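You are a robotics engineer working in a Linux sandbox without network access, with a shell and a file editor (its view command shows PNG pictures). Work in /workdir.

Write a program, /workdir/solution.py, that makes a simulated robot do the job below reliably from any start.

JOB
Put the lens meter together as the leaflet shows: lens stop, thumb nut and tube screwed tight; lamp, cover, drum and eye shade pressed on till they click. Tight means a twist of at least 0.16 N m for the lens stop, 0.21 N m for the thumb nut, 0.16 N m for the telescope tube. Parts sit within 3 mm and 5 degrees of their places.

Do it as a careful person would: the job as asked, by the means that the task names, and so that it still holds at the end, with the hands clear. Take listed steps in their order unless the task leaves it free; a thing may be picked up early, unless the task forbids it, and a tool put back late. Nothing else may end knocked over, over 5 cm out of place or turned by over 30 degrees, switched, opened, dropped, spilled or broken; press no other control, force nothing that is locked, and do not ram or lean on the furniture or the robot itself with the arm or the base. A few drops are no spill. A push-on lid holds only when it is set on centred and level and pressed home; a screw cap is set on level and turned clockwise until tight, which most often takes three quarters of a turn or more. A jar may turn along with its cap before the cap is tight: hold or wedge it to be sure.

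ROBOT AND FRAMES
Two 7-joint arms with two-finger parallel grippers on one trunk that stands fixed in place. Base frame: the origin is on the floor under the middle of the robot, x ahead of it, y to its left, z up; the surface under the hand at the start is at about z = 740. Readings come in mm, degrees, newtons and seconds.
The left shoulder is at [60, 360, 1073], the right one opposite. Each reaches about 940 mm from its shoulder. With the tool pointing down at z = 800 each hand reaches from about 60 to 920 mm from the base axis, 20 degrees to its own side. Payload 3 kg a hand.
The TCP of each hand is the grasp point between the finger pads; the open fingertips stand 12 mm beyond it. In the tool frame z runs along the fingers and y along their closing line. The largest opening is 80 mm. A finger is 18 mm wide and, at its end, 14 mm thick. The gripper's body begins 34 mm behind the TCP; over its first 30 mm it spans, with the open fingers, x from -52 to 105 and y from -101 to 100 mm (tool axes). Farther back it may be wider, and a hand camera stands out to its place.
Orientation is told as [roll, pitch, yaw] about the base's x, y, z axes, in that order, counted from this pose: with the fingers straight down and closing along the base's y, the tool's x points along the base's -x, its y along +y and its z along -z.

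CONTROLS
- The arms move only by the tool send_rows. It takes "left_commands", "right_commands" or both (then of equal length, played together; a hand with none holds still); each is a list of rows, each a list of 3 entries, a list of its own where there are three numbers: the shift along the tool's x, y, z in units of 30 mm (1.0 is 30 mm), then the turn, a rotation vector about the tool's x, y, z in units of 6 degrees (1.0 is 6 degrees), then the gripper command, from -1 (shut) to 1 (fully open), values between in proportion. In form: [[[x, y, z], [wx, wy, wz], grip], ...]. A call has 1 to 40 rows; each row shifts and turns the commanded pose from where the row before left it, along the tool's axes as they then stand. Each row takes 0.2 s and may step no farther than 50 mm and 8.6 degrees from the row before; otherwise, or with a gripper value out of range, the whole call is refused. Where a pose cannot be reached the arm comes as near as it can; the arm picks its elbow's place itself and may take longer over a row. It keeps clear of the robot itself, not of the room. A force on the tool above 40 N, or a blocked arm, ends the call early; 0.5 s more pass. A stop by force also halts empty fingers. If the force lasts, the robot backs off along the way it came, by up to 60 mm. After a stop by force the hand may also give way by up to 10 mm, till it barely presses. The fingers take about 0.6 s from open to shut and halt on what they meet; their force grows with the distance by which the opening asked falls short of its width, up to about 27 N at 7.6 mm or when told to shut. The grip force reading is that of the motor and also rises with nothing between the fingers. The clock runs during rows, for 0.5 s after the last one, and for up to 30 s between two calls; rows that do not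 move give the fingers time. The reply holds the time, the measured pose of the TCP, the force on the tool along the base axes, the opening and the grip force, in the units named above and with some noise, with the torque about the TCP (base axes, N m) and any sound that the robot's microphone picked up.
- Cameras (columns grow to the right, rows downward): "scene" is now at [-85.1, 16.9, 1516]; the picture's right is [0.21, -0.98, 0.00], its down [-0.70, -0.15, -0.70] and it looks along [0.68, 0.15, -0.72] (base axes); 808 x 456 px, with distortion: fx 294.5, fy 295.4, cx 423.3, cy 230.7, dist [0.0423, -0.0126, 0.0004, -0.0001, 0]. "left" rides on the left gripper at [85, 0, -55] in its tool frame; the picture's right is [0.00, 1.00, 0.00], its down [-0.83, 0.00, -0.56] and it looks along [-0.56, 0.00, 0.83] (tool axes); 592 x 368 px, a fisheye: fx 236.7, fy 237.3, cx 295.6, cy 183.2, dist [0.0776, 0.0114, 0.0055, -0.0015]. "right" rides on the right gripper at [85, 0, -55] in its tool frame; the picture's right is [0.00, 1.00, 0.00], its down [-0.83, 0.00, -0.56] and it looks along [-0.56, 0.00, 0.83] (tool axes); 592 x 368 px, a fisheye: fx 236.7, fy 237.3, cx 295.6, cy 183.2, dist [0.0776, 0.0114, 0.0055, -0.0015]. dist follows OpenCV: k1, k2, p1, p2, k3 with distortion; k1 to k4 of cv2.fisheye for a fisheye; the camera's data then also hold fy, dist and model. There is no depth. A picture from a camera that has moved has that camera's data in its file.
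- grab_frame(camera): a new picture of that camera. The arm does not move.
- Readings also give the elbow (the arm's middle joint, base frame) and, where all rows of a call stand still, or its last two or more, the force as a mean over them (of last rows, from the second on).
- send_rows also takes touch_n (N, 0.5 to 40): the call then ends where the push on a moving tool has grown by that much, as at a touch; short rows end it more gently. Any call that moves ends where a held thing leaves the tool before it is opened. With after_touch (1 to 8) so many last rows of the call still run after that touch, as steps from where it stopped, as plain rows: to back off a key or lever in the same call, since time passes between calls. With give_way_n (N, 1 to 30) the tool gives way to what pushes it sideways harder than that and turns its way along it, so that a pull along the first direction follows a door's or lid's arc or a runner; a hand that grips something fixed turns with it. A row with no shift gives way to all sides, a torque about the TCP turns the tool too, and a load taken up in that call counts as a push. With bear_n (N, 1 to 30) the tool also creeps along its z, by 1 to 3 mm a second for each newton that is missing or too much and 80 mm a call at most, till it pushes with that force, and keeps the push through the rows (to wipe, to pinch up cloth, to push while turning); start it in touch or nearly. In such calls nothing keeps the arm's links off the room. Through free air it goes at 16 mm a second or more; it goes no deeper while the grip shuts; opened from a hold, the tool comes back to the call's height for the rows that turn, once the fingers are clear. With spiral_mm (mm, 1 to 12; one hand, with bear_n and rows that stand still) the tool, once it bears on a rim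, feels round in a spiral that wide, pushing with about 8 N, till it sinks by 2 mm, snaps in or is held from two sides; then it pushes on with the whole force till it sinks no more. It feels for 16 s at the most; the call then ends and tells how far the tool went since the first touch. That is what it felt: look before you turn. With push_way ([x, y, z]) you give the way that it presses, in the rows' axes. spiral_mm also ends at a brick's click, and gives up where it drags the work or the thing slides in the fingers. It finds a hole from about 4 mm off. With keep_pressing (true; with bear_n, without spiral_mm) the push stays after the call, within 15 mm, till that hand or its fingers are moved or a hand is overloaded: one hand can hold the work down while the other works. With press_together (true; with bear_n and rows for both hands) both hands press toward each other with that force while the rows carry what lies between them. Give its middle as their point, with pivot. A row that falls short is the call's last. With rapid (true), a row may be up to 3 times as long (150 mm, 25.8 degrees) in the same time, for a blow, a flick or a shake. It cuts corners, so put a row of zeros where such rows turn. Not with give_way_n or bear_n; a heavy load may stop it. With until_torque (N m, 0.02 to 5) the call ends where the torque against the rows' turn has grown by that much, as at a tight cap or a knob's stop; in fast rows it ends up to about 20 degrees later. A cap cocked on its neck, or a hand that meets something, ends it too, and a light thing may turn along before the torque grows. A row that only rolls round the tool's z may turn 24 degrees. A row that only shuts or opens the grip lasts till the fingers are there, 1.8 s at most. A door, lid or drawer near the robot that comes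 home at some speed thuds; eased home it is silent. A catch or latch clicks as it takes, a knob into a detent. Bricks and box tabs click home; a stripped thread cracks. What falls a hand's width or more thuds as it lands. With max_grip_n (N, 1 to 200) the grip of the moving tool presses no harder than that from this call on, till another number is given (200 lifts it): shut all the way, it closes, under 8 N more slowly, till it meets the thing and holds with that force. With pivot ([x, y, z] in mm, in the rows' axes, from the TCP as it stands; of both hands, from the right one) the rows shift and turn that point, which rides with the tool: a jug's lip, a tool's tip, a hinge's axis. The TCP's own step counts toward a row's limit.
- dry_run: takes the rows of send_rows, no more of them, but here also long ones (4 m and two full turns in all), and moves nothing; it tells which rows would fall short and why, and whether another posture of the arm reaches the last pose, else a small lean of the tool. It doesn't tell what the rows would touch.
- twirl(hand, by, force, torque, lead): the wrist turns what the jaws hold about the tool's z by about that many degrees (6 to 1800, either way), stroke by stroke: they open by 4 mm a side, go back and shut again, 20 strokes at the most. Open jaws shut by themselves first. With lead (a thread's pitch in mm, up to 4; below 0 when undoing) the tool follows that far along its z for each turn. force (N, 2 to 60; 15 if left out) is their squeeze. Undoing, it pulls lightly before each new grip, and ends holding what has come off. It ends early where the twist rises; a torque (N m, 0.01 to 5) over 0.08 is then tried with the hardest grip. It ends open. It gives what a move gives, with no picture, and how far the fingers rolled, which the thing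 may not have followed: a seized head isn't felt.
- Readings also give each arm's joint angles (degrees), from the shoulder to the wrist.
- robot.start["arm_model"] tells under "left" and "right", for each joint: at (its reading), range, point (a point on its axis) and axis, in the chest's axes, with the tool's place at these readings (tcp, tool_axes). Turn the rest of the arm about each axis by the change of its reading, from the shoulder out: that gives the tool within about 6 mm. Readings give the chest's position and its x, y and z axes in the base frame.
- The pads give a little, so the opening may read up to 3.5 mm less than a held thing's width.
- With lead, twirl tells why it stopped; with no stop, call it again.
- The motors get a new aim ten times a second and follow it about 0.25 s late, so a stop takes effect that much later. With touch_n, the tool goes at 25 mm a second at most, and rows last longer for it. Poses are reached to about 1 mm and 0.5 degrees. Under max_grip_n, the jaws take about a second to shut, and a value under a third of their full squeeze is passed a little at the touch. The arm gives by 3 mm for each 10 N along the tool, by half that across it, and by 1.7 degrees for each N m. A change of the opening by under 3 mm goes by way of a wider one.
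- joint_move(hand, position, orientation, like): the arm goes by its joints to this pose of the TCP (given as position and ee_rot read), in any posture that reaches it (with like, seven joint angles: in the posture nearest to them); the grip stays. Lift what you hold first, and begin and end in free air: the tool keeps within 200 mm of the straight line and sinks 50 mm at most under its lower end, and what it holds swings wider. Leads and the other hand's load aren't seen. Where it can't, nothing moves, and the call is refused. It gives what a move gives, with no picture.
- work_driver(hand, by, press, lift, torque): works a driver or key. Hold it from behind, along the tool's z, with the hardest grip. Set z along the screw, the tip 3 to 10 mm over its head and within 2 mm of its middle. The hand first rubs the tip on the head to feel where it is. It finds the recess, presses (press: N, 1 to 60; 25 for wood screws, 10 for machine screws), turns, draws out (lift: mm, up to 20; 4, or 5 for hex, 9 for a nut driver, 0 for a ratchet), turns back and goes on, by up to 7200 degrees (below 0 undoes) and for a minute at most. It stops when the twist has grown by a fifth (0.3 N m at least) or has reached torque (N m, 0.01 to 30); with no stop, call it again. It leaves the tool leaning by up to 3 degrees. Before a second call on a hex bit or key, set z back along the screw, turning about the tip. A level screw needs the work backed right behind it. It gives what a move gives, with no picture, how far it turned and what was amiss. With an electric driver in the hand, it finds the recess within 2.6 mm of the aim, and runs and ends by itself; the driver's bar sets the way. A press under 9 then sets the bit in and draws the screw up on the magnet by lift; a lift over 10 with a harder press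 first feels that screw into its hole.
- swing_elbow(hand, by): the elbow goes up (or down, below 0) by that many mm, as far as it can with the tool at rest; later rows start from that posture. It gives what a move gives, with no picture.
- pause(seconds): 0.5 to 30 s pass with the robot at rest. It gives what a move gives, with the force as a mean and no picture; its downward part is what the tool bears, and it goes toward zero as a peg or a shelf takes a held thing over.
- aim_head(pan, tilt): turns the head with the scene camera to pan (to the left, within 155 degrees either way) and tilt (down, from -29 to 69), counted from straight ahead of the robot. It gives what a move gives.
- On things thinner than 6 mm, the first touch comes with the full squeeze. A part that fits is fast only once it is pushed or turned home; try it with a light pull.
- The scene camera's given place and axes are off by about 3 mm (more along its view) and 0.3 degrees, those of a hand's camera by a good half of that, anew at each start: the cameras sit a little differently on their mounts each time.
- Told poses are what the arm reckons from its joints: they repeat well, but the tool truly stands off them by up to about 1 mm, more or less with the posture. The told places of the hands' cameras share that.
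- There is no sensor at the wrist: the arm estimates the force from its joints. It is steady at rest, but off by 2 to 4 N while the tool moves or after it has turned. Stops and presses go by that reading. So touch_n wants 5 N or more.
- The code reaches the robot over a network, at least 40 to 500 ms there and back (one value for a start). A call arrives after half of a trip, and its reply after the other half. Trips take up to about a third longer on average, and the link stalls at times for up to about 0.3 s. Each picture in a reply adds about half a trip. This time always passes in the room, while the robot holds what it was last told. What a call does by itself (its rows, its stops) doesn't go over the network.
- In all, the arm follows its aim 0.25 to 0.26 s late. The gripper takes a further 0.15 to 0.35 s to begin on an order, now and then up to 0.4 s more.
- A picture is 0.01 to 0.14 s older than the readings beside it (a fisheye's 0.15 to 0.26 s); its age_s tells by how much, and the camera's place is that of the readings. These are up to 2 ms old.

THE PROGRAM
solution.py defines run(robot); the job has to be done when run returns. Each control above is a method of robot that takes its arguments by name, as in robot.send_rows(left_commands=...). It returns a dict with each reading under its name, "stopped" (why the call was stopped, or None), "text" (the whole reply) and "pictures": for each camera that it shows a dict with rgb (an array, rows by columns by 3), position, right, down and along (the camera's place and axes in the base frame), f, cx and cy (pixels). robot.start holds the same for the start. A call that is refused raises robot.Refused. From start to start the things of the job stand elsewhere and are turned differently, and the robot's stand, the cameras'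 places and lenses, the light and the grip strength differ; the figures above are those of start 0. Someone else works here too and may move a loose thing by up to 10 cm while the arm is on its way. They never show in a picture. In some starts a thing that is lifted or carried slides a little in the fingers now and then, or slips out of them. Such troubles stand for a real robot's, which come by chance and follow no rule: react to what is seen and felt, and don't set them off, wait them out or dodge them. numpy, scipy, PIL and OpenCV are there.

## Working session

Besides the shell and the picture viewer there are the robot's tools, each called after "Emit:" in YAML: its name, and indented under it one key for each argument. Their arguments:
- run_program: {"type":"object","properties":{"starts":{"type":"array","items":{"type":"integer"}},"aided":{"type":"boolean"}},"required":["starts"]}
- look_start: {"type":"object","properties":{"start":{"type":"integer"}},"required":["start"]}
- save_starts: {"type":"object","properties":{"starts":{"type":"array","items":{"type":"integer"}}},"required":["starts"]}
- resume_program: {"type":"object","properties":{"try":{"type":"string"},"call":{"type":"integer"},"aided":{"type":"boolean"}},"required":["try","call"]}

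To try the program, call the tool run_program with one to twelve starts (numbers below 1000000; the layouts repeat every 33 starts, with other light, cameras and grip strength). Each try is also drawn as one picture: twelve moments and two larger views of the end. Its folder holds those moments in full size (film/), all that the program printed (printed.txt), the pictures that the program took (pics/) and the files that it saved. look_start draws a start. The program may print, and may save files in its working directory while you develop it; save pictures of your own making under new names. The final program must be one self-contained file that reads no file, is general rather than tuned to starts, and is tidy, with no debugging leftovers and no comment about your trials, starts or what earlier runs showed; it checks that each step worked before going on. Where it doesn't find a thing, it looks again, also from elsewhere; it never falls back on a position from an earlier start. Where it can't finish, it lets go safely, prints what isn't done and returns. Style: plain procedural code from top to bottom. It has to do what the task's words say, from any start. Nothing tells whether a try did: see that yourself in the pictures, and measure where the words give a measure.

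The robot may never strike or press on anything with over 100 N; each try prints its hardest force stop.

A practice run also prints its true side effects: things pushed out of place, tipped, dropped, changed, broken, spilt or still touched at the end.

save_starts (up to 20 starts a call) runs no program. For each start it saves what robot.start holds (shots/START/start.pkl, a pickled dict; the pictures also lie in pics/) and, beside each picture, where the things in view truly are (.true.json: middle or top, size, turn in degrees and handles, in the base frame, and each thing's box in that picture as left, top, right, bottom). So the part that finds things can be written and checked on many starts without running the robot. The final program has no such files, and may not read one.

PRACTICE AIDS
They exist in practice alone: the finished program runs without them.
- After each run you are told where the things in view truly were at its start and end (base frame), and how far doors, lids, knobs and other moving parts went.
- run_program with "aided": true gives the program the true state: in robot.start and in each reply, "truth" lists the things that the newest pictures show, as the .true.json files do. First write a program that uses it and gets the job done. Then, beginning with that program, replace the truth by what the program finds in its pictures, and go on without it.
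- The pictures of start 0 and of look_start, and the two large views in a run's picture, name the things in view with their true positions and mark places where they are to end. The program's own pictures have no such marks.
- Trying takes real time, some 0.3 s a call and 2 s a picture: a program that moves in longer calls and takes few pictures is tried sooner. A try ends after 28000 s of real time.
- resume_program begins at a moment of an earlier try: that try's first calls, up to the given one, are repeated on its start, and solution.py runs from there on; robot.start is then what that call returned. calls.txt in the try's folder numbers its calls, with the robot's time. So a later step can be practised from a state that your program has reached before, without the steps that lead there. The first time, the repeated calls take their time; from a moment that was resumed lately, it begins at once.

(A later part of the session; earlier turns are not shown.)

```bash
cd /workdir && cat src/h_job.py
```

```text
# ---------------------------------------------------------------- picking up and laying down


def pick(part, move):
    """Find a part exactly, from above and from close by, and take hold of it."""
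    hand, kind, width = move["hand"], part["kind"], move["width"]
    screens = standing(but=part)
    take_turn(hand)
    travel(hand, shift(z=100) @ move["from"] @ move["onset"])
    forget(part)
    views = [look(hand)]
    score, pose = refined(views, kind, move["from"], screens)
    note("  above", round(score, 2), (pose - move["from"])[:2, 3])  #dbg
    show(views[-1], kind + " above", [(SHAPES[kind], pose)])  #dbg
    if presence(views[-1], kind, pose, screens) < 0.38:
        raise Setback(f"the {kind} is not where it was")
    NOW["opening"][hand] = move["opening"]
    clear = carry(pose, corners(kind))[:, 2].max() + 18 - (pose @ move["onset"])[2, 3]
    glide(hand, shift(z=clear) @ pose @ move["onset"])
    views.append(look(hand))
    slack = [3, 3, 0.05, 0, 0, 0 if even(kind, pose) else 5]
    old = pose  #dbg
    pose = fit(SHAPES[kind], pose, views, slack, (4, 3, 2, 1.5), screens=screens)[0]
    note("  near", round(presence(views[-1], kind, pose, screens), 2), (pose - old)[:2, 3])  #dbg
    show(views[-1], kind + " near", [(SHAPES[kind], pose)])  #dbg
    if presence(views[-1], kind, pose, screens) < 0.3:
        raise Setback(f"the {kind} is not where it was")
    glide(hand, shift(z=clear - 2) @ pose @ move["onset"])
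    if push(hand, clear - 2, 9, 4) and tool(hand)[2, 3] > (pose @ move["onset"])[2, 3] + 2:
        NOW["failed"][hand].append(tool(hand))
        raise Setback(f"the hand met something on its way to the {kind}")
    set_fingers(hand, 0, max_grip_n=200)
    off, felt = inverse(tool(hand)) @ pose @ move["onset"], float(reading(hand, "gripper_width"))
    note("  width", felt, "off", off[:3, 3], turn_of(off))  #dbg
    slanted = move["opening"] > width + 9
    if not -5.5 < felt - width < (7 if slanted else 2):
        NOW["failed"][hand].append(tool(hand))
        set_fingers(hand, max(felt, width) + 8)
        raise Setback(f"the fingers did not shut on the {kind} as meant")
    off = shift(off[0, 3], 0, off[2, 3]) @ turn(y=turn_of(off)[1])
    NOW["load"] = {"kind": kind, "width": felt, "held": off @ inverse(move["grip"])}
    if slanted:
        rise(hand, 12)
        view, helds = look(hand), off @ inverse(way(move["grip"], move["onset"], np.linspace(0, 1, 13)))
        scores = [evidence([view], kind, view["tool"] @ held, []) - 0.004 * i for i, held in enumerate(helds)]
        NOW["load"]["held"] = helds[np.argmax(scores)]
        note("  slant", np.array(scores))  #dbg
    show(look(hand), kind + " held", [(SHAPES[kind], tool(hand) @ NOW["load"]["held"])])  #dbg


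def let_go(hand):
    NOW["load"] = None
    relax(hand)
    set_fingers(hand, reading(hand, "gripper_width") + 8)


def lay_down(hand, pose):
    """Lower the held part onto the bench at the pose, and leave it there."""
    kind = NOW["load"]["kind"]
    travel(hand, shift(z=14) @ pose @ inverse(NOW["load"]["held"]))
    push(hand, 14.3, 6)
    let_go(hand)
    NOW["loose"].append({"kind": kind, "pose": pose})
    rise(hand, 50)


def set_aside(hand):
    """Lay the held part on a free spot of the mat, the same way up as it is held."""
    kind, held, maps = NOW["load"]["kind"], NOW["load"]["held"], relief()
    spots = free_spots(kind, maps, MAT_LINES, 3) + free_spots(kind, maps, [-136], 2)
    poses = spread_over(kind, nearest_rest(kind, tool(hand) @ held), spots).reshape(-1, 4, 4)
    costs = trouble(hand, maps, poses @ inverse(held), NOW["load"]["width"] + 8) + np.linspace(0, 5, len(poses))
    if not np.isfinite(costs).any():
        raise Setback(f"there is no room to lay the {kind} down")
    lay_down(hand, poses[costs.argmin()])


# ---------------------------------------------------------------- putting in place


def check_hold(view):
    """See how the part sits in the fingers, and allow for it if it has slid down."""
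    load, at = NOW["load"], view["tool"]
    kind, expected = load["kind"], at @ load["held"]
    ray = unit(carry(load["held"], middle(kind)) - NOW["mount"][view["name"]][:3, 3])
    if at[2, :3] @ ray > -0.87:
        slides = np.arange(0, 10.1, 0.5)
        scores = np.array([evidence([view], kind, shift(z=-slide) @ expected, []) for slide in slides])
        if scores.max() > scores[:2].max() + 0.1:
            expected = shift(z=-slides[scores.argmax()]) @ expected
            note("  SLID", slides[scores.argmax()], scores[0].round(2), scores.max().round(2))  #dbg
    frame = at @ turn(y=np.degrees(np.arctan2(ray[0], ray[2])))
    slack = [2, 0.3, 0.05, 0, 0 if kind in ROUND else 0.5, 0]
    pose = fit(SHAPES[kind], expected, [view], slack, (5, 3, 2, 1.5, 1.5), frame)[0]
    change = inverse(at) @ pose @ inverse(load["held"])  #dbg
    note("  in hand", round(presence(view, kind, pose, []), 2), change[:3, 3], turn_of(change)[1].round(1), view["width"])  #dbg
    show(view, kind + " hold", [(SHAPES[kind], pose)])  #dbg
    if np.any(np.greater(apart(pose, expected), (2.5, 3))) or presence(view, kind, pose, []) < 0.27:
        raise Setback(f"the {kind} sits askew in the fingers")
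    load["held"] = inverse(at) @ pose


def sight_base(view, screens, point):
    """Correct the base's pose by a close view, most exactly at a point of it."""
    frame, start = NOW["base"] @ shift(*point), NOW["base"]
    for reach in (0, 12, 30):
        if reach:
            start = refined([view], "base", NOW["base"], screens, reach)[1]
        start = shift(z=TABLE_Z - start[2, 3]) @ start
        pose, share = fit(solids_of("base"), start, [view], [3, 3, 1, 0.1, 0.1, 2], (6, 4, 3, 2, 1.5), frame, screens)
        change = inverse(frame) @ pose @ inverse(NOW["base"]) @ frame  #dbg
        note("  base", round(share, 2), change[:3, 3], turn_of(change))  #dbg
        show(view, "base", [*screens, (solids_of("base"), pose)])  #dbg
        if share > 0.5 - reach / 400:
            NOW["base"] = shift(*carry(pose, point)) @ turn(z=yaw_of(pose)) @ shift(*np.negative(point))
            return
    raise Setback("the base is not where it was")


def clicked():
    return NOW["heard"].rfind("snap") > NOW["heard"].rfind("pop")


def insert(hand, kind, goal):
    """Push the held part down till the tool is at the goal, feeling for the way; tell whether it got there."""
    NOW["heard"] = ""
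    beyond = 0 if kind == "wheel" else 7 if kind in PRESSED or kind in THREADS else 3
    push(hand, tool(hand)[2, 3] - goal[2, 3] + beyond, 7)
    note("  down", (tool(hand) - goal)[:3, 3])  #dbg
    if tool(hand)[2, 3] > goal[2, 3] + (0 if kind == "tube" else 5 if kind in PRESSED else 2.4) and not clicked():
        play(hand, [NOW["aim"][hand]] * 5, bear_n=8, spiral_mm=3, push_way=(-goal[2, :3]).tolist())
        relax(hand)
        note("  spiral", (tool(hand) - goal)[:3, 3])  #dbg
    if kind in PRESSED and not clicked() and tool(hand)[2, 3] < goal[2, 3] + 5:
        push(hand, 10, 16, 1.2)
        note("  press", (tool(hand) - goal)[:3, 3])  #dbg
    return clicked() or tool(hand)[2, 3] < goal[2, 3] + 2.7


def put(move, seat, entry):
    """Carry the held part over its seat, set it in and let go."""
    hand, load = move["hand"], NOW["load"]
    kind, seated = load["kind"], inverse(NOW["base"]) @ move["to"]
    clear = entry - seated[2, 3]
    travel(hand, shift(z=clear + 12) @ move["to"] @ inverse(load["held"]))
    for twitch in (0, 1, -1):
        view = look(hand)
        check_hold(view)
        sight_base(view, [(SHAPES[kind], view["tool"] @ load["held"])], (*seat[:2], entry))
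        goal = NOW["base"] @ seated @ turn(z=0.6 * twitch) @ inverse(load["held"])
        glide(hand, shift(z=clear + 2.5) @ goal)
        if insert(hand, kind, goal):
            NOW["placed"] = shift(z=-LET_GO.get(kind, 0)) @ seated
            let_go(hand)
            rise(hand, 40)
            return
        rise(hand, goal[2, 3] + clear + 12 - tool(hand)[2, 3])
        glide(hand, shift(z=clear + 12) @ goal)
    NOW["failed"][hand].append(goal)
    raise Setback(f"the {kind} did not go home")


def tamp(kind, seated, force):
    """Press on a part that sits on the meter with the fingertips; give how far it then stands over its seat."""
    leans = np.repeat(np.arange(-48, 49, 8), 4)
    tips = np.array([shift(z=corners(kind)[:, 2].max()) @ turn(z=90 * i) @ turn(y=lean) @ DOWN
                     @ shift(9 * np.sign(lean), 0, -12) for i, lean in enumerate(leans)])
    poses, opening = like_poses(kind, NOW["base"] @ seated), STRADDLE.get(kind, 2)
    costs = holds(relief(), poses[None], tips, np.full(len(tips), opening))[:, :, 0] + abs(leans[:, None]) / 13
    costs[int(NOW["hand"] == "left")] += 2
    if costs.min() == np.inf:
        raise Setback(f"there is no room to press on the {kind}")
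    side, tip, pose = np.unravel_index(costs.argmin(), costs.shape)
    hand, goal = HANDS[side], poses[pose] @ tips[tip]
    take_turn(hand)
    NOW["opening"][hand] = opening
    travel(hand, shift(z=40) @ goal)
    push(hand, 44 + 0.3 * force, force)
    relax(hand)
    gap = tool(hand)[2, 3] - goal[2, 3]
    note("  tamp", (tool(hand) - goal)[:3, 3])  #dbg
    rise(hand, 35)
    return gap


# ---------------------------------------------------------------- screwing tight


def stroke_room(kind, seat):
    """The hand that best turns a part on its seat: its pose there in mid stroke, half the stroke, its opening."""
    pose = NOW["base"] @ shift(*seat)
    choices = grips(kind, pose, pose)
    costs = holds(relief(), like_poses(kind, pose)[None], choices["grip"], choices["width"] + 8)[:, :, 0]
    counts = np.arange(2, 18)
    costs = np.array([np.max([np.roll(costs, -i, 2) for i in range(count + 1)], 0) + 30 / count for count in counts])
    costs += 2 * choices["cost"][:, None]
    costs[:, int(NOW["hand"] == "left")] += 2
    if costs.min() == np.inf:
        raise Setback(f"there is no room to turn the {kind}")
    count, hand, grip, first = np.unravel_index(costs.argmin(), costs.shape)
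    half = 5 * counts[count]
    note("  strokes", HANDS[hand], half, "lean", np.degrees(np.arcsin(choices["grip"][grip][2, 0])).round(), "cost", costs.min().round(1))  #dbg
    return HANDS[hand], turn(z=10 * first + half) @ choices["grip"][grip], half, choices["width"][grip] + 8


def swing(hand, grip, axis, yaw, height, step):
    """Turn the tool about a vertical axis, in steps, to a yaw and a height counted from a grip."""
    start = wrapped(yaw_of(NOW["aim"][hand]) - yaw_of(grip)), NOW["aim"][hand][2, 3] - grip[2, 3]
    stages = np.linspace(start, (yaw, height), int(abs(yaw - start[0]) / step) + 2)[1:]
    poses = [shift(z=z) @ spun(grip, axis, angle) for angle, z in stages]
    play(hand, poses + poses[-1:], rapid=True)


def twist(hand, count):
    """The torque about the vertical, as a mean of so many readings."""
    torques = [reading(hand, "wrist_torque")[2]]
    for _ in range(count - 1):
        call("pause", seconds=0.5)
        torques.append(reading(hand, "wrist_torque")[2])
    return np.mean(torques)


def tighten(hand, grip, axis, half, height, opening, need):
    """Turn on in small steps with the hardest grip.

    Give the twist that the part stands up to, and whether its corners forced the fingers apart.
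    """
    yaws = np.arange(min(half, 24), -min(half, 24) - 1, -3)
    swing(hand, grip, axis, yaws[0], height, 20)
    slack = twist(hand, 3)
    set_fingers(hand, 0, max_grip_n=200)
    widths = []
    twists = []  #dbg
    for yaw in yaws[1:]:
        swing(hand, grip, axis, yaw, height, 20)
        widths.append(reading(hand, "gripper_width"))
        twists.append(twist(hand, 1) - slack)  #dbg
        if twist(hand, 1) - slack > need + 0.22 or min(widths[0], widths[-1]) > min(widths) + 0.15:
            break
    wound_up = twist(hand, 4)
    set_fingers(hand, opening)
    felt = wound_up - twist(hand, 4)
    note("  tighten", round(felt, 2), len(twists), round(max(twists), 2), round(np.ptp(widths), 1))  #dbg
    note("     ", np.array(twists), np.array(widths), quiet=True)  #dbg
    return felt, np.ptp(widths) > 0.15


def screw(kind, seat):
    """Run a part down its thread with a light grip, and tighten it; tell whether it is tight."""
    hand, grip, half, opening = stroke_room(kind, seat)
    take_turn(hand)
    travel(hand, NOW["base"] @ shift(*seat) @ shift(z=45) @ grip)
    sight_base(look(hand), [(SHAPES[kind], NOW["base"] @ shift(*seat) @ shift(z=LET_GO[kind]))], seat)
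    grip, axis = NOW["base"] @ shift(*seat) @ grip, carry(NOW["base"], seat)
    need, turns, squeeze = THREADS[kind]
    height, left, twists = LET_GO[kind], 360 * turns + 30, []
    NOW["opening"][hand] = opening
    glide(hand, shift(z=40) @ grip)
    glide(hand, shift(z=height) @ grip)
    for _ in range(10):
        while left > 0:
            stroke = min(left, 2 * half)
            swing(hand, grip, axis, stroke / 2, height, 20)
            set_fingers(hand, 0, max_grip_n=squeeze)
            left, height = left - stroke, max(0, height - LET_GO[kind] / turns * stroke / 360)
            swing(hand, grip, axis, -stroke / 2, height - 0.6, 15)
            set_fingers(hand, opening, max_grip_n=200)
        felt, forced = tighten(hand, grip, axis, half, height, opening, need)
        twists += [felt] if forced else []
        if felt > need + 0.1 or (len(twists) > 2 and max(twists) > need):
            rise(hand, 45)
            return True
        left, squeeze = (45, 200) if forced or felt > need / 2 else (240, THREADS[kind][2])
    rise(hand, 45)
    return False


# ---------------------------------------------------------------- the job


def on_seat(kind, pose):
    """Whether the hand that has just let go of a part sees it at this pose on the meter."""
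    view, screens = look(NOW["hand"]), [(solids_of("base"), NOW["base"])]
    moves = spread(0.7, 3, np.arange(-3, 12.1, 0.5))
    scores, share = match(view, kind, NOW["base"] @ pose, screens, moves)
    note("  seated", round(scores.max(), 2), round(scores[moves[:, 2] < 3].max(), 2), round(share, 2), moves[scores.argmax()])  #dbg
    show(view, kind + " done", [*screens, (SHAPES[kind], NOW["base"] @ pose)])  #dbg
    return scores[moves[:, 2] < 3].max() > max(0.3, scores.max() - 0.04)


def make_sure(kind, seated):
    """See, or else feel, that a part is home; one that is not is to be looked for and taken up again."""
    if on_seat(kind, seated) and (clicked() or kind not in PRESSED):
        return
    for force in (14, 22, 30) if kind in PRESSED else (9, 9):
        gap = tamp(kind, seated, force)
        if clicked() if kind in PRESSED else abs(gap) < 3:
            return
        if gap < -3:
            break
    if kind in THREADS and gap > 0:
        NOW["undone"].append(f"the {kind} stands {gap:.0f} mm over its seat")
        return
    NOW["placed"] = None
    NOW["traces"].insert(0, (kind, carry(NOW["base"] @ seated, (0, 0, corners(kind)[:, 2].max()))))
    raise Setback(f"the {kind} is not home")


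def next_move(kind, seat):
    """The part of a kind that is easiest to bring to the seat, or else a neighbour in its way, and its move."""
    parts = [part for part in NOW["loose"] if part["kind"] == kind]
    if not parts:
        raise Setback(f"no {kind} is in sight")
    options = [option for option in [(part, plan(part, seat)) for part in parts] if option[1]]
    if options:
        return min(options, key=lambda option: cost_of(option[1]))
    for other in sorted(NOW["loose"], key=lambda other: apart(other["pose"], parts[0]["pose"])[0]):
        if other["kind"] != kind and apart(other["pose"], parts[0]["pose"])[0] < 110:
            move = plan(other, next(step[1] for step in STEPS if step[0] == other["kind"]), due=False)
            if move:
                return other, move
    raise Setback(f"no hand can take the {kind} to its place")


def bring(kind, seat, entry):
    """Get a part of the kind onto its seat."""
    for part in [part for part in NOW["loose"] if part["kind"] == kind and kind not in PRESSED]:
        off = inverse(NOW["base"] @ shift(*seat)) @ like_poses(kind, part["pose"])
        if any(np.all(np.less(apart(pose, np.eye(4)), (2.5, 6))) for pose in off):
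            forget(part)
            NOW["placed"] = shift(*seat)
            return
    for _ in range(5):
        part, move = next_move(kind, seat)
        note_route(part["kind"], move)  #dbg
        pick(part, move)
        if move["seats"]:
            put(move, seat, entry)
            return
        lay_down(move["hand"], move["to"])
    raise Setback(f"no grip was found that takes the {kind} to its place")


def fit_part(kind, seat, entry):
    if NOW["placed"] is None:
        bring(kind, seat, entry)
    tight = kind not in THREADS or screw(kind, seat)
    make_sure(kind, NOW["placed"])
    if not tight:
        NOW["undone"].append(f"the {kind} is not felt to be tight")
    NOW["fitted"].append((kind, seat))
    NOW.update(placed=None, traces=[], failed={hand: [] for hand in HANDS})


def recover():
    """Lay down what the hand still holds, and get it clear."""
    hand = NOW["hand"]
    for _ in range(3):
        with contextlib.suppress(Setback):
            call("pause", seconds=1)
            width = float(reading(hand, "gripper_width"))
            if NOW["load"] and width > 2:
                NOW["load"]["width"] = width
                set_aside(hand)
            else:
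                NOW["load"], NOW["opening"][hand] = None, width
                rise(hand, 50)
            return
    NOW["load"] = None
    push(hand, tool(hand)[2, 3] - TABLE_Z - 14, 7, 4)
    let_go(hand)
    rise(hand, 50)


def assemble():
    for kind, seat, entry in STEPS[len(NOW["fitted"]):]:
        checkpoint(kind)  #dbg
        for attempt in range(7):
            try:
                if attempt:
                    checkpoint("stock")  #dbg
                    take_stock(overview())
                fit_part(kind, seat, entry)
                break
            except Setback as setback:
                print(f"Setback: {setback}.")
                note("SETBACK", DEV["n"], setback)  #dbg
                recover()
        else:
            raise Setback(f"the {kind} could not be fitted")


def run(robot):
    try:
        if not resumed(robot):  #dbg
            survey(wake(robot))
        assemble()
    except Setback as setback:
        print(f"Stopped: {setback}.")
    for hand in HANDS if NOW["mat"] is not None else ():
        with contextlib.suppress(Setback):
            park(hand)
    missing = [f"the {kind} is not fitted" for kind, _, _ in STEPS[len(NOW["fitted"]):]]
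    print("Not done: " + "; ".join(NOW["undone"] + missing) + "." if NOW["undone"] + missing else "All done.")
    note("RESULT", NOW["undone"], len(missing))  #dbg
    final_look()  #dbg
```

```bash
cd /workdir && cat src/a_model.py src/e_move.py
```

```text
"""Put the hand lens meter together as its leaflet shows.

Lengths are in mm and angles in degrees; a pose is a 4 x 4 matrix.
"""
import contextlib
import itertools

import cv2
import numpy as np
from scipy.spatial import ConvexHull
from scipy.spatial.transform import Rotation

# ---------------------------------------------------------------- shapes

# A solid is (form, x, y, a, b, bottom, top, paint). A "box" is a by b wide and
# a "cone" has radius a below and b above; a "slot" or "bore" is a hollow of such a
# form in the solids just before it.
SHAPES = {
    "mat": [("box", 0, 0, 300, 680, -0.5, 0, "mat")],
    "finger pads": [("box", 0.4, side * 44.1, 17.5, 8.2, -5.6, 10, "black") for side in (-1, 1)],
    "base": [
        ("box", 0, 0, 152, 186, 1, 40, "cream"),
        ("box", -43, -69, 47, 23, 40, 43, "black"),
        ("box", 0, 71, 66, 38, 40, 124, "cream"),
        ("cone", 0, 71, 4, 4, 124, 166, None),
        ("cone", -24, 71, 3, 3, 124, 136, None),
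        ("cone", 24, 71, 3, 3, 124, 136, None),
        ("cone", 0, -7, 11, 11, 40, 65, None),
        ("cone", -42, 30, 5.5, 5.5, 40, 88, None),
        ("cone", 42, 30, 5.5, 5.5, 40, 88, None),
        ("cone", -42, 30, 3, 3, 88, 102, None),
        ("cone", 42, 30, 3, 3, 88, 102, None),
        ("box", 58, 5, 15.6, 15.6, 40, 72, "cream"),
        ("box", 58, 5, 10, 10, 72, 96, None),
        ("cone", -54, -11, 4, 4, 40, 51, None),
        ("box", 58, -42, 25.6, 63.6, 40, 45, "cream"),
        ("slot", 58, -42, 19.2, 57.2, 40, 45, None),
        ("bore", -54, -69, 7.5, 7.5, 10, 43, None),
        ("bore", -32, -69, 7.5, 7.5, 10, 43, None),
        ("bore", 0, -7, 6.4, 6.4, 45, 65, "black"),
    ],
    "lamp": [("cone", 0, 0, 8, 8, 13, 24, "green"), ("cone", 0, 0, 6, 6, 0, 13, "brass")],
    "battery": [("cone", 0, 0, 7, 7, 0, 31, "green"), ("cone", 0, 0, 7, 7, 31, 48, "brass")],
    "wheel": [("cone", 0, 0, 28, 28, 0, 12, "white"), ("bore", 0, 0, 11.6, 11.6, 0, 12, None)],
    "cover": [("box", 0, 0, 53.2, 29.2, 0, 22.8, "blue"), ("slot", 0, 0, 48, 24, 0, 20, None)],
    "drum": [("cone", 0, 0, 16.5, 16.5, 0, 20, "orange"), ("bore", 0, 0, 4.4, 4.4, 0, 12, None)],
    "stop": [
        ("cone", 0, 0, 16.6, 16.6, 0, 29, "black"),
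        ("cone", 0, 0, 16.6, 7, 29, 45, "black"),
    ],
    "table": [
        ("box", 0, 0, 112, 14, 0, 18, "teal"),
        ("bore", -42, 0, 3.5, 3.5, 0, 18, None),
        ("bore", 42, 0, 3.5, 3.5, 0, 18, None),
    ],
    "pad": [("box", 0, 0, 18, 56, 0, 14, None), ("box", 0, 0, 15, 53, 14, 14.6, "purple")],
    "arm": [
        ("box", 0, 0, 20, 20, 0, 20, "yellow"),
        ("box", 0, -43, 16, 66, 0, 12, "yellow"),
        ("slot", 0, 0, 10.8, 10.8, 0, 20, None),
        ("bore", 0, -28, 2.4, 2.4, 0, 12, None),
        ("bore", 0, -47, 2.4, 2.4, 0, 12, None),
        ("bore", 0, -66, 2.4, 2.4, 0, 12, None),
    ],
    "pin": [("cone", 0, 0, 5, 5, 11.5, 25.6, "red"), ("cone", 0, 0, 2, 2, 0, 11.5, None)],
    "bridge": [
        ("box", 0, 0, 72, 42, 0, 26, "cream"),
        ("box", 0, -41.5, 32, 41, 0, 10, "cream"),
        ("cone", 0, -78, 20, 20, 0, 10, "cream"),
        ("bore", 0, -78, 13.4, 13.4, 0, 10, None),
        ("bore", 0, 0, 4.7, 4.7, 0, 26, None),
        ("bore", -24, 0, 3.4, 3.4, 0, 26, None),
        ("bore", 24, 0, 3.4, 3.4, 0, 26, None),
    ],
    "tube": [
        ("cone", 0, 0, 16, 16, 9, 45, "steel"),
        ("cone", 0, 0, 12.5, 12.5, 0, 9, "brass"),
        ("bore", 0, 0, 11, 11, 0, 45, "black"),
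    ],
    "nut": [
        ("cone", 0, 0, 15, 15, 5, 15, "brass"),
        ("cone", 0, 0, 8, 8, 0, 5, "brass"),
        ("bore", 0, 0, 4.3, 4.3, 0, 15, None),
    ],
    "eyepiece": [
        ("cone", 0, 0, 14.8, 14.8, 13.5, 26, "blue"),
        ("cone", 0, 0, 10, 10, 0, 13.5, "steel"),
        ("cone", 0, 0, 12, 12, 26, 32, "black"),
        ("bore", 0, 0, 8.3, 8.3, 31.9, 32, None),
    ],
    "shade": [
        ("cone", 0, 0, 15.8, 15.8, 0, 7, "black"),
        ("cone", 0, 0, 15.8, 19, 7, 15, "black"),
        ("bore", 0, 0, 12.5, 17, 7, 15, "black"),
        ("bore", 0, 0, 12.5, 12.5, 0, 7, "black"),
    ],
}

# The bench and its fittings, counted from the mat: the top, the rack, the neighbours'
# work, the scrap tray, the wall, the fronts, temples and tips of two pairs of glasses
# and, as flights of steps, the two leaning leaflets.
WALL = 371
LEAFLETS = [(180, -172), (84, 612)]
FIXTURES = [
    ("box", 200, 0, 760, 2400, -30, 0, None),
    ("box", -111, 205, 44, 198, 0, 19, None),
    ("box", 30, -750, 200, 200, 0, 45, None),
    ("box", 200, -750, 160, 200, 0, 230, None),
    ("box", -70, 640, 150, 190, 0, 150, None),
    ("box", -55, 590, 145, 395, 0, 35, None),
    ("box", WALL + 100, 0, 200, 2400, 0, 900, None),
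    *[("box", x, -560, 144, 22, 0, 44, None) for x in (-57, 120)],
    *[("box", x + side * 70, -497, 8, 110, 0, 10, None) for x in (-57, 120) for side in (-1, 1)],
    *[("box", x + side * 65, -427, 9, 32, 0, 24, None) for x in (-57, 120) for side in (-1, 1)],
    *[("box", x + 45 + 0.52 * top, y, 100, 422, 0, top, None) for x, y in LEAFLETS for top in range(10, 271, 10)],
]

# The hand behind its fingers, in the tool frame: body, plug, camera and wrist.
HAND = [
    ("box", 0, 0, 41, 204, -46, -34, None),
    ("box", 0, 0, 52, 206, -70, -46, None),
    ("box", 0, 0, 64, 206, -126, -70, None),
    ("box", -39, 0, 28, 44, -84, -43, None),
    ("box", 93, 0, 46, 48, -100, -46, None),
    ("box", 50, 0, 40, 44, -105, -68, None),
    ("box", -45, 0, 88, 52, -155, -112, None),
    ("box", 0, 0, 90, 90, -250, -105, None),
]

ROUND = {"lamp", "battery", "wheel", "drum", "stop", "pin", "tube", "nut", "eyepiece", "shade"}
LOPSIDED = {"arm", "bridge"}

# What is known so far: the robot, its last readings and where things are.
NOW = {}

# ---------------------------------------------------------------- poses

TABLE_Z = 740.0
DECK = 40.0
DOWN = np.diag([-1.0, 1.0, -1.0, 1.0])


def shift(x=0.0, y=0.0, z=0.0):
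    pose = np.eye(4)
    pose[:3, 3] = x, y, z
    return pose


def turn(x=0.0, y=0.0, z=0.0):
    pose = np.eye(4)
    pose[:3, :3] = cv2.Rodrigues(np.radians([x, y, z]))[0]
    return pose


def inverse(pose):
    return np.linalg.inv(pose)


def carry(pose, points):
    return np.asarray(points, float) @ pose[:3, :3].T + pose[:3, 3]


def unit(vectors):
    return vectors / (np.linalg.norm(vectors, axis=-1, keepdims=True) + 1e-12)


def turn_of(pose):
    return Rotation.from_matrix(pose[:3, :3]).as_rotvec(degrees=True)


def apart(a, b):
    """Distance and angle between two poses."""
    return np.linalg.norm(a[:3, 3] - b[:3, 3]), np.linalg.norm(turn_of(inverse(a) @ b))


def hollow(solid):
    return solid[0] in ("bore", "slot")


def square(solid):
    return solid[0] in ("box", "slot")


# ---------------------------------------------------------------- moving

HANDS = ("left", "right")


class Setback(Exception):
    """A step went otherwise than planned."""


def call(control, **arguments):
    try:
        reply = getattr(NOW["robot"], control)(**arguments)
    except NOW["robot"].Refused as refusal:
        raise Setback(f"the robot refused a move ({refusal})") from refusal
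    NOW["reading"] = reply
    NOW["heard"] += " " + str(reply.get("heard", ""))
    note_reply(control, arguments, reply)  #dbg
    return reply


def reading(hand, what):
    return np.array(NOW["reading"][f"{hand}_{what}"], float)


def tool(hand):
    pose = shift(*reading(hand, "position"))
    pose[:3, :3] = Rotation.from_euler("xyz", reading(hand, "ee_rot"), degrees=True).as_matrix()
    return pose @ DOWN


def look(hand):
    picture = NOW["robot"].grab_frame(camera=hand)["pictures"][hand]
    view = make_view(hand, picture, tool(hand), float(reading(hand, "gripper_width")))
    note_view(view)  #dbg
    return view


def way(start, end, shares, spin=0.0):
    """Poses at shares of the straight way between two; of the turn, spin goes about the vertical."""
    rest = turn_of(inverse(start) @ turn(z=-spin) @ end)
    poses = np.array([turn(z=spin * share) @ start @ turn(*rest * share) for share in shares])
    poses[:, :3, 3] = start[:3, 3] + np.outer(shares, (end - start)[:3, 3])
    return poses


def eased(start, end, spin=0.0):
    """A way, cut into rows, that starts and ends gently."""
    distance = apart(start, end)[0]
    angle = np.hypot(spin, apart(start, turn(z=-spin) @ end)[1])
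    count = int(np.ceil(max(distance / 30, angle / 5, 0.55 * np.sqrt(distance), 1)))
    return list(way(start, end, (1 - np.cos(np.pi * np.arange(1, count + 1) / count)) / 2, spin))


def rows_through(hand, poses):
    steps = [inverse(one) @ two for one, two in zip([NOW["aim"][hand], *poses], poses)]
    grip = float(np.clip(NOW["opening"][hand] / 40 - 1, -1, 1))
    return [[(step[:3, 3] / 30).tolist(), (turn_of(step) / 6).tolist(), grip] for step in steps]


def play(hand, poses, **options):
    """Send the tool through the poses, one a row; give why it stopped early, if it did."""
    for first in range(0, len(poses), 40):
        some = poses[first:first + 40]
        reply = call("send_rows", **{f"{hand}_commands": rows_through(hand, some)}, **options)
        stopped = reply["stopped"] or ("out of reach" if any("out of reach" in name for name in reply) else None)
        NOW["aim"][hand] = tool(hand) if stopped else some[-1]
        if NOW["load"] and abs(reading(hand, "gripper_width") - NOW["load"]["width"]) > 4:
            raise Setback(f"the {NOW['load']['kind']} slipped")
        if stopped:
            return stopped
    return None


def follow(hand, poses):
    """Move through free air, where the measured pose also tells where the commanded one lies."""
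    stopped = play(hand, poses + poses[-1:])
    distance, angle = apart(tool(hand), poses[-1])
    note_miss(tool(hand), poses[-1])  #dbg
    NOW["aim"][hand] = way(NOW["aim"][hand], tool(hand), [0.2 if distance < 2 and angle < 1 else 1])[0]
    if stopped:
        play(hand, [shift(*np.clip(reading(hand, "wrist_force") / 2, -15, 15)) @ NOW["aim"][hand]])
    if stopped or distance > 8 or angle > 4:
        NOW["failed"][hand].append(poses[-1])
        raise Setback(f"the {hand} hand did not get where it was sent")


def push(hand, depth, force, step=2.0):
    """Go straight down (or up, below 0) by up to depth, till the push has grown by the force; tell whether it did."""
    start, count = NOW["aim"][hand], int(abs(depth) / step) + 1
    stopped = play(hand, [shift(z=-depth * (i + 1) / count) @ start for i in range(count)], touch_n=force)
    if stopped and "line" in stopped:
        NOW["aim"][hand] = shift(z=tool(hand)[2, 3] - start[2, 3]) @ start
    return bool(stopped)


def glide(hand, pose):
    follow(hand, eased(NOW["aim"][hand], pose))


def rise(hand, height):
    """Go straight up into free air, and take the pose reached there for the commanded one."""
    play(hand, eased(NOW["aim"][hand], shift(z=height) @ NOW["aim"][hand]))
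    if apart(NOW["aim"][hand], tool(hand))[0] > 1.5:
        NOW["aim"][hand] = tool(hand)


def set_fingers(hand, opening, **options):
    NOW["opening"][hand] = opening
    play(hand, [NOW["aim"][hand]] * 2, **options)


def legs_through(hand, stops):
    """Legs of start, end and spin that lead by the stops, over all that stands there; none if the wall is too near."""
    heights, load = relief()[-1], NOW["load"]
    heights[heights > TABLE_Z + 500] = TABLE_Z
    points = np.vstack([skin(HAND, 12), fingers(80), fingers(20)])
    if load:
        points = np.vstack([points, carry(load["held"], corners(load["kind"]))])
    legs, at = [], NOW["aim"][hand]
    for start, end in zip([at, *stops], stops):
        spin = wound(hand, end) - wound(hand, start)
        path = way(start, end, np.linspace(0, 1, 50), spin)
        behind = [carry(inverse(NOW["mat"]) @ pose, points)[:, 0].max() for pose in path]
        if max(behind) > max(WALL - 10, behind[0], behind[-1]) + 2:
            return []
        level = (path[:, 2, 3] + sunk(heights, path, points)).max() + 18
        up, over = [shift(z=max(0, level - pose[2, 3])) @ pose for pose in (start, end)]
        legs, at = legs + [(at, up, 0), (up, over, spin)], over
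    return legs + [(at, stops[-1], 0)]


def falls_short(hand, legs):
    poses = []
    for start, end, spin in legs:
        poses += list(way(start, end, np.linspace(0, 1, int(abs(spin) / 30) + 3)[1:], spin))
    reply = NOW["robot"].dry_run(**{f"{hand}_commands": rows_through(hand, poses)})
    [note("  dry", v[:200]) for k, v in reply.items() if "short" in k]  #dbg
    return bool(reply.get(f"{hand} hand would fall short"))


def along(legs):
    return [pose for leg in legs for pose in eased(*leg)]


def easy_pose(hand, heading, yaw, reach, height):
    """The tool pointing down, so far out from the shoulder."""
    return shift(*shoulder(hand)[:2], height) @ turn(z=heading) @ shift(reach) @ turn(z=yaw - heading) @ DOWN


def drawn_in(hand, pose, reach, height):
    """An easy pose on the same side as this one, with about the same yaw."""
    heading = side_of(hand) * np.clip(side_of(hand) * bearing(hand, pose), -55, 75)
    middle_yaw = heading - 45 * side_of(hand)
    return easy_pose(hand, heading, np.clip(wound(hand, pose), middle_yaw - 145, middle_yaw + 145), reach, height)


def move_joints(hand, pose, like):
    turned = Rotation.from_matrix((pose @ DOWN)[:3, :3]).as_euler("xyz", degrees=True)
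    call("joint_move", hand=hand, position=pose[:3, 3].tolist(), orientation=turned.tolist(), like=like.tolist())
    NOW["aim"][hand] = tool(hand)


def relax(hand):
    """Make the measured pose the commanded one, so that the hand presses on nothing."""
    with contextlib.suppress(Setback):
        move_joints(hand, tool(hand), reading(hand, "joint angles"))


def unwind(hand):
    """Bring the arm, high over the bench, back to its plain posture."""
    pose = drawn_in(hand, NOW["aim"][hand], 540, 1070)
    for _ in range(3):
        if play(hand, along(legs_through(hand, [pose]))) != "out of reach":
            break
        call("swing_elbow", hand=hand, by=-25)
    if tool(hand)[2, 3] > 1020:
        move_joints(hand, pose, postures(hand, pose[None])[0][0])


def travel(hand, goal):
    """Go up as far as needed, across and down to the goal; by way of easy poses where the straight way won't do."""
    for attempt in range(2):
        if attempt or abs(reading(hand, "joint angles")[2]) > 80:
            unwind(hand)
        for stops in [], [drawn_in(hand, pose, 620, max(pose[2, 3], 860)) for pose in (NOW["aim"][hand], goal)]:
            legs = legs_through(hand, [*stops, goal])
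            if legs and not falls_short(hand, legs):
                follow(hand, along(legs))
                return
    NOW["failed"][hand].append(goal)
    raise Setback(f"the {hand} hand finds no way")


def parking(hand):
    return easy_pose(hand, 50 * side_of(hand), 5 * side_of(hand), 620, 1040)


def park(hand):
    if apart(NOW["aim"][hand], parking(hand))[0] > 20:
        travel(hand, parking(hand))


def take_turn(hand):
    """Get the other hand out of this one's way."""
    park(HANDS[hand == "left"])
    NOW["hand"] = hand
    NOW["opening"][hand] = 80
```

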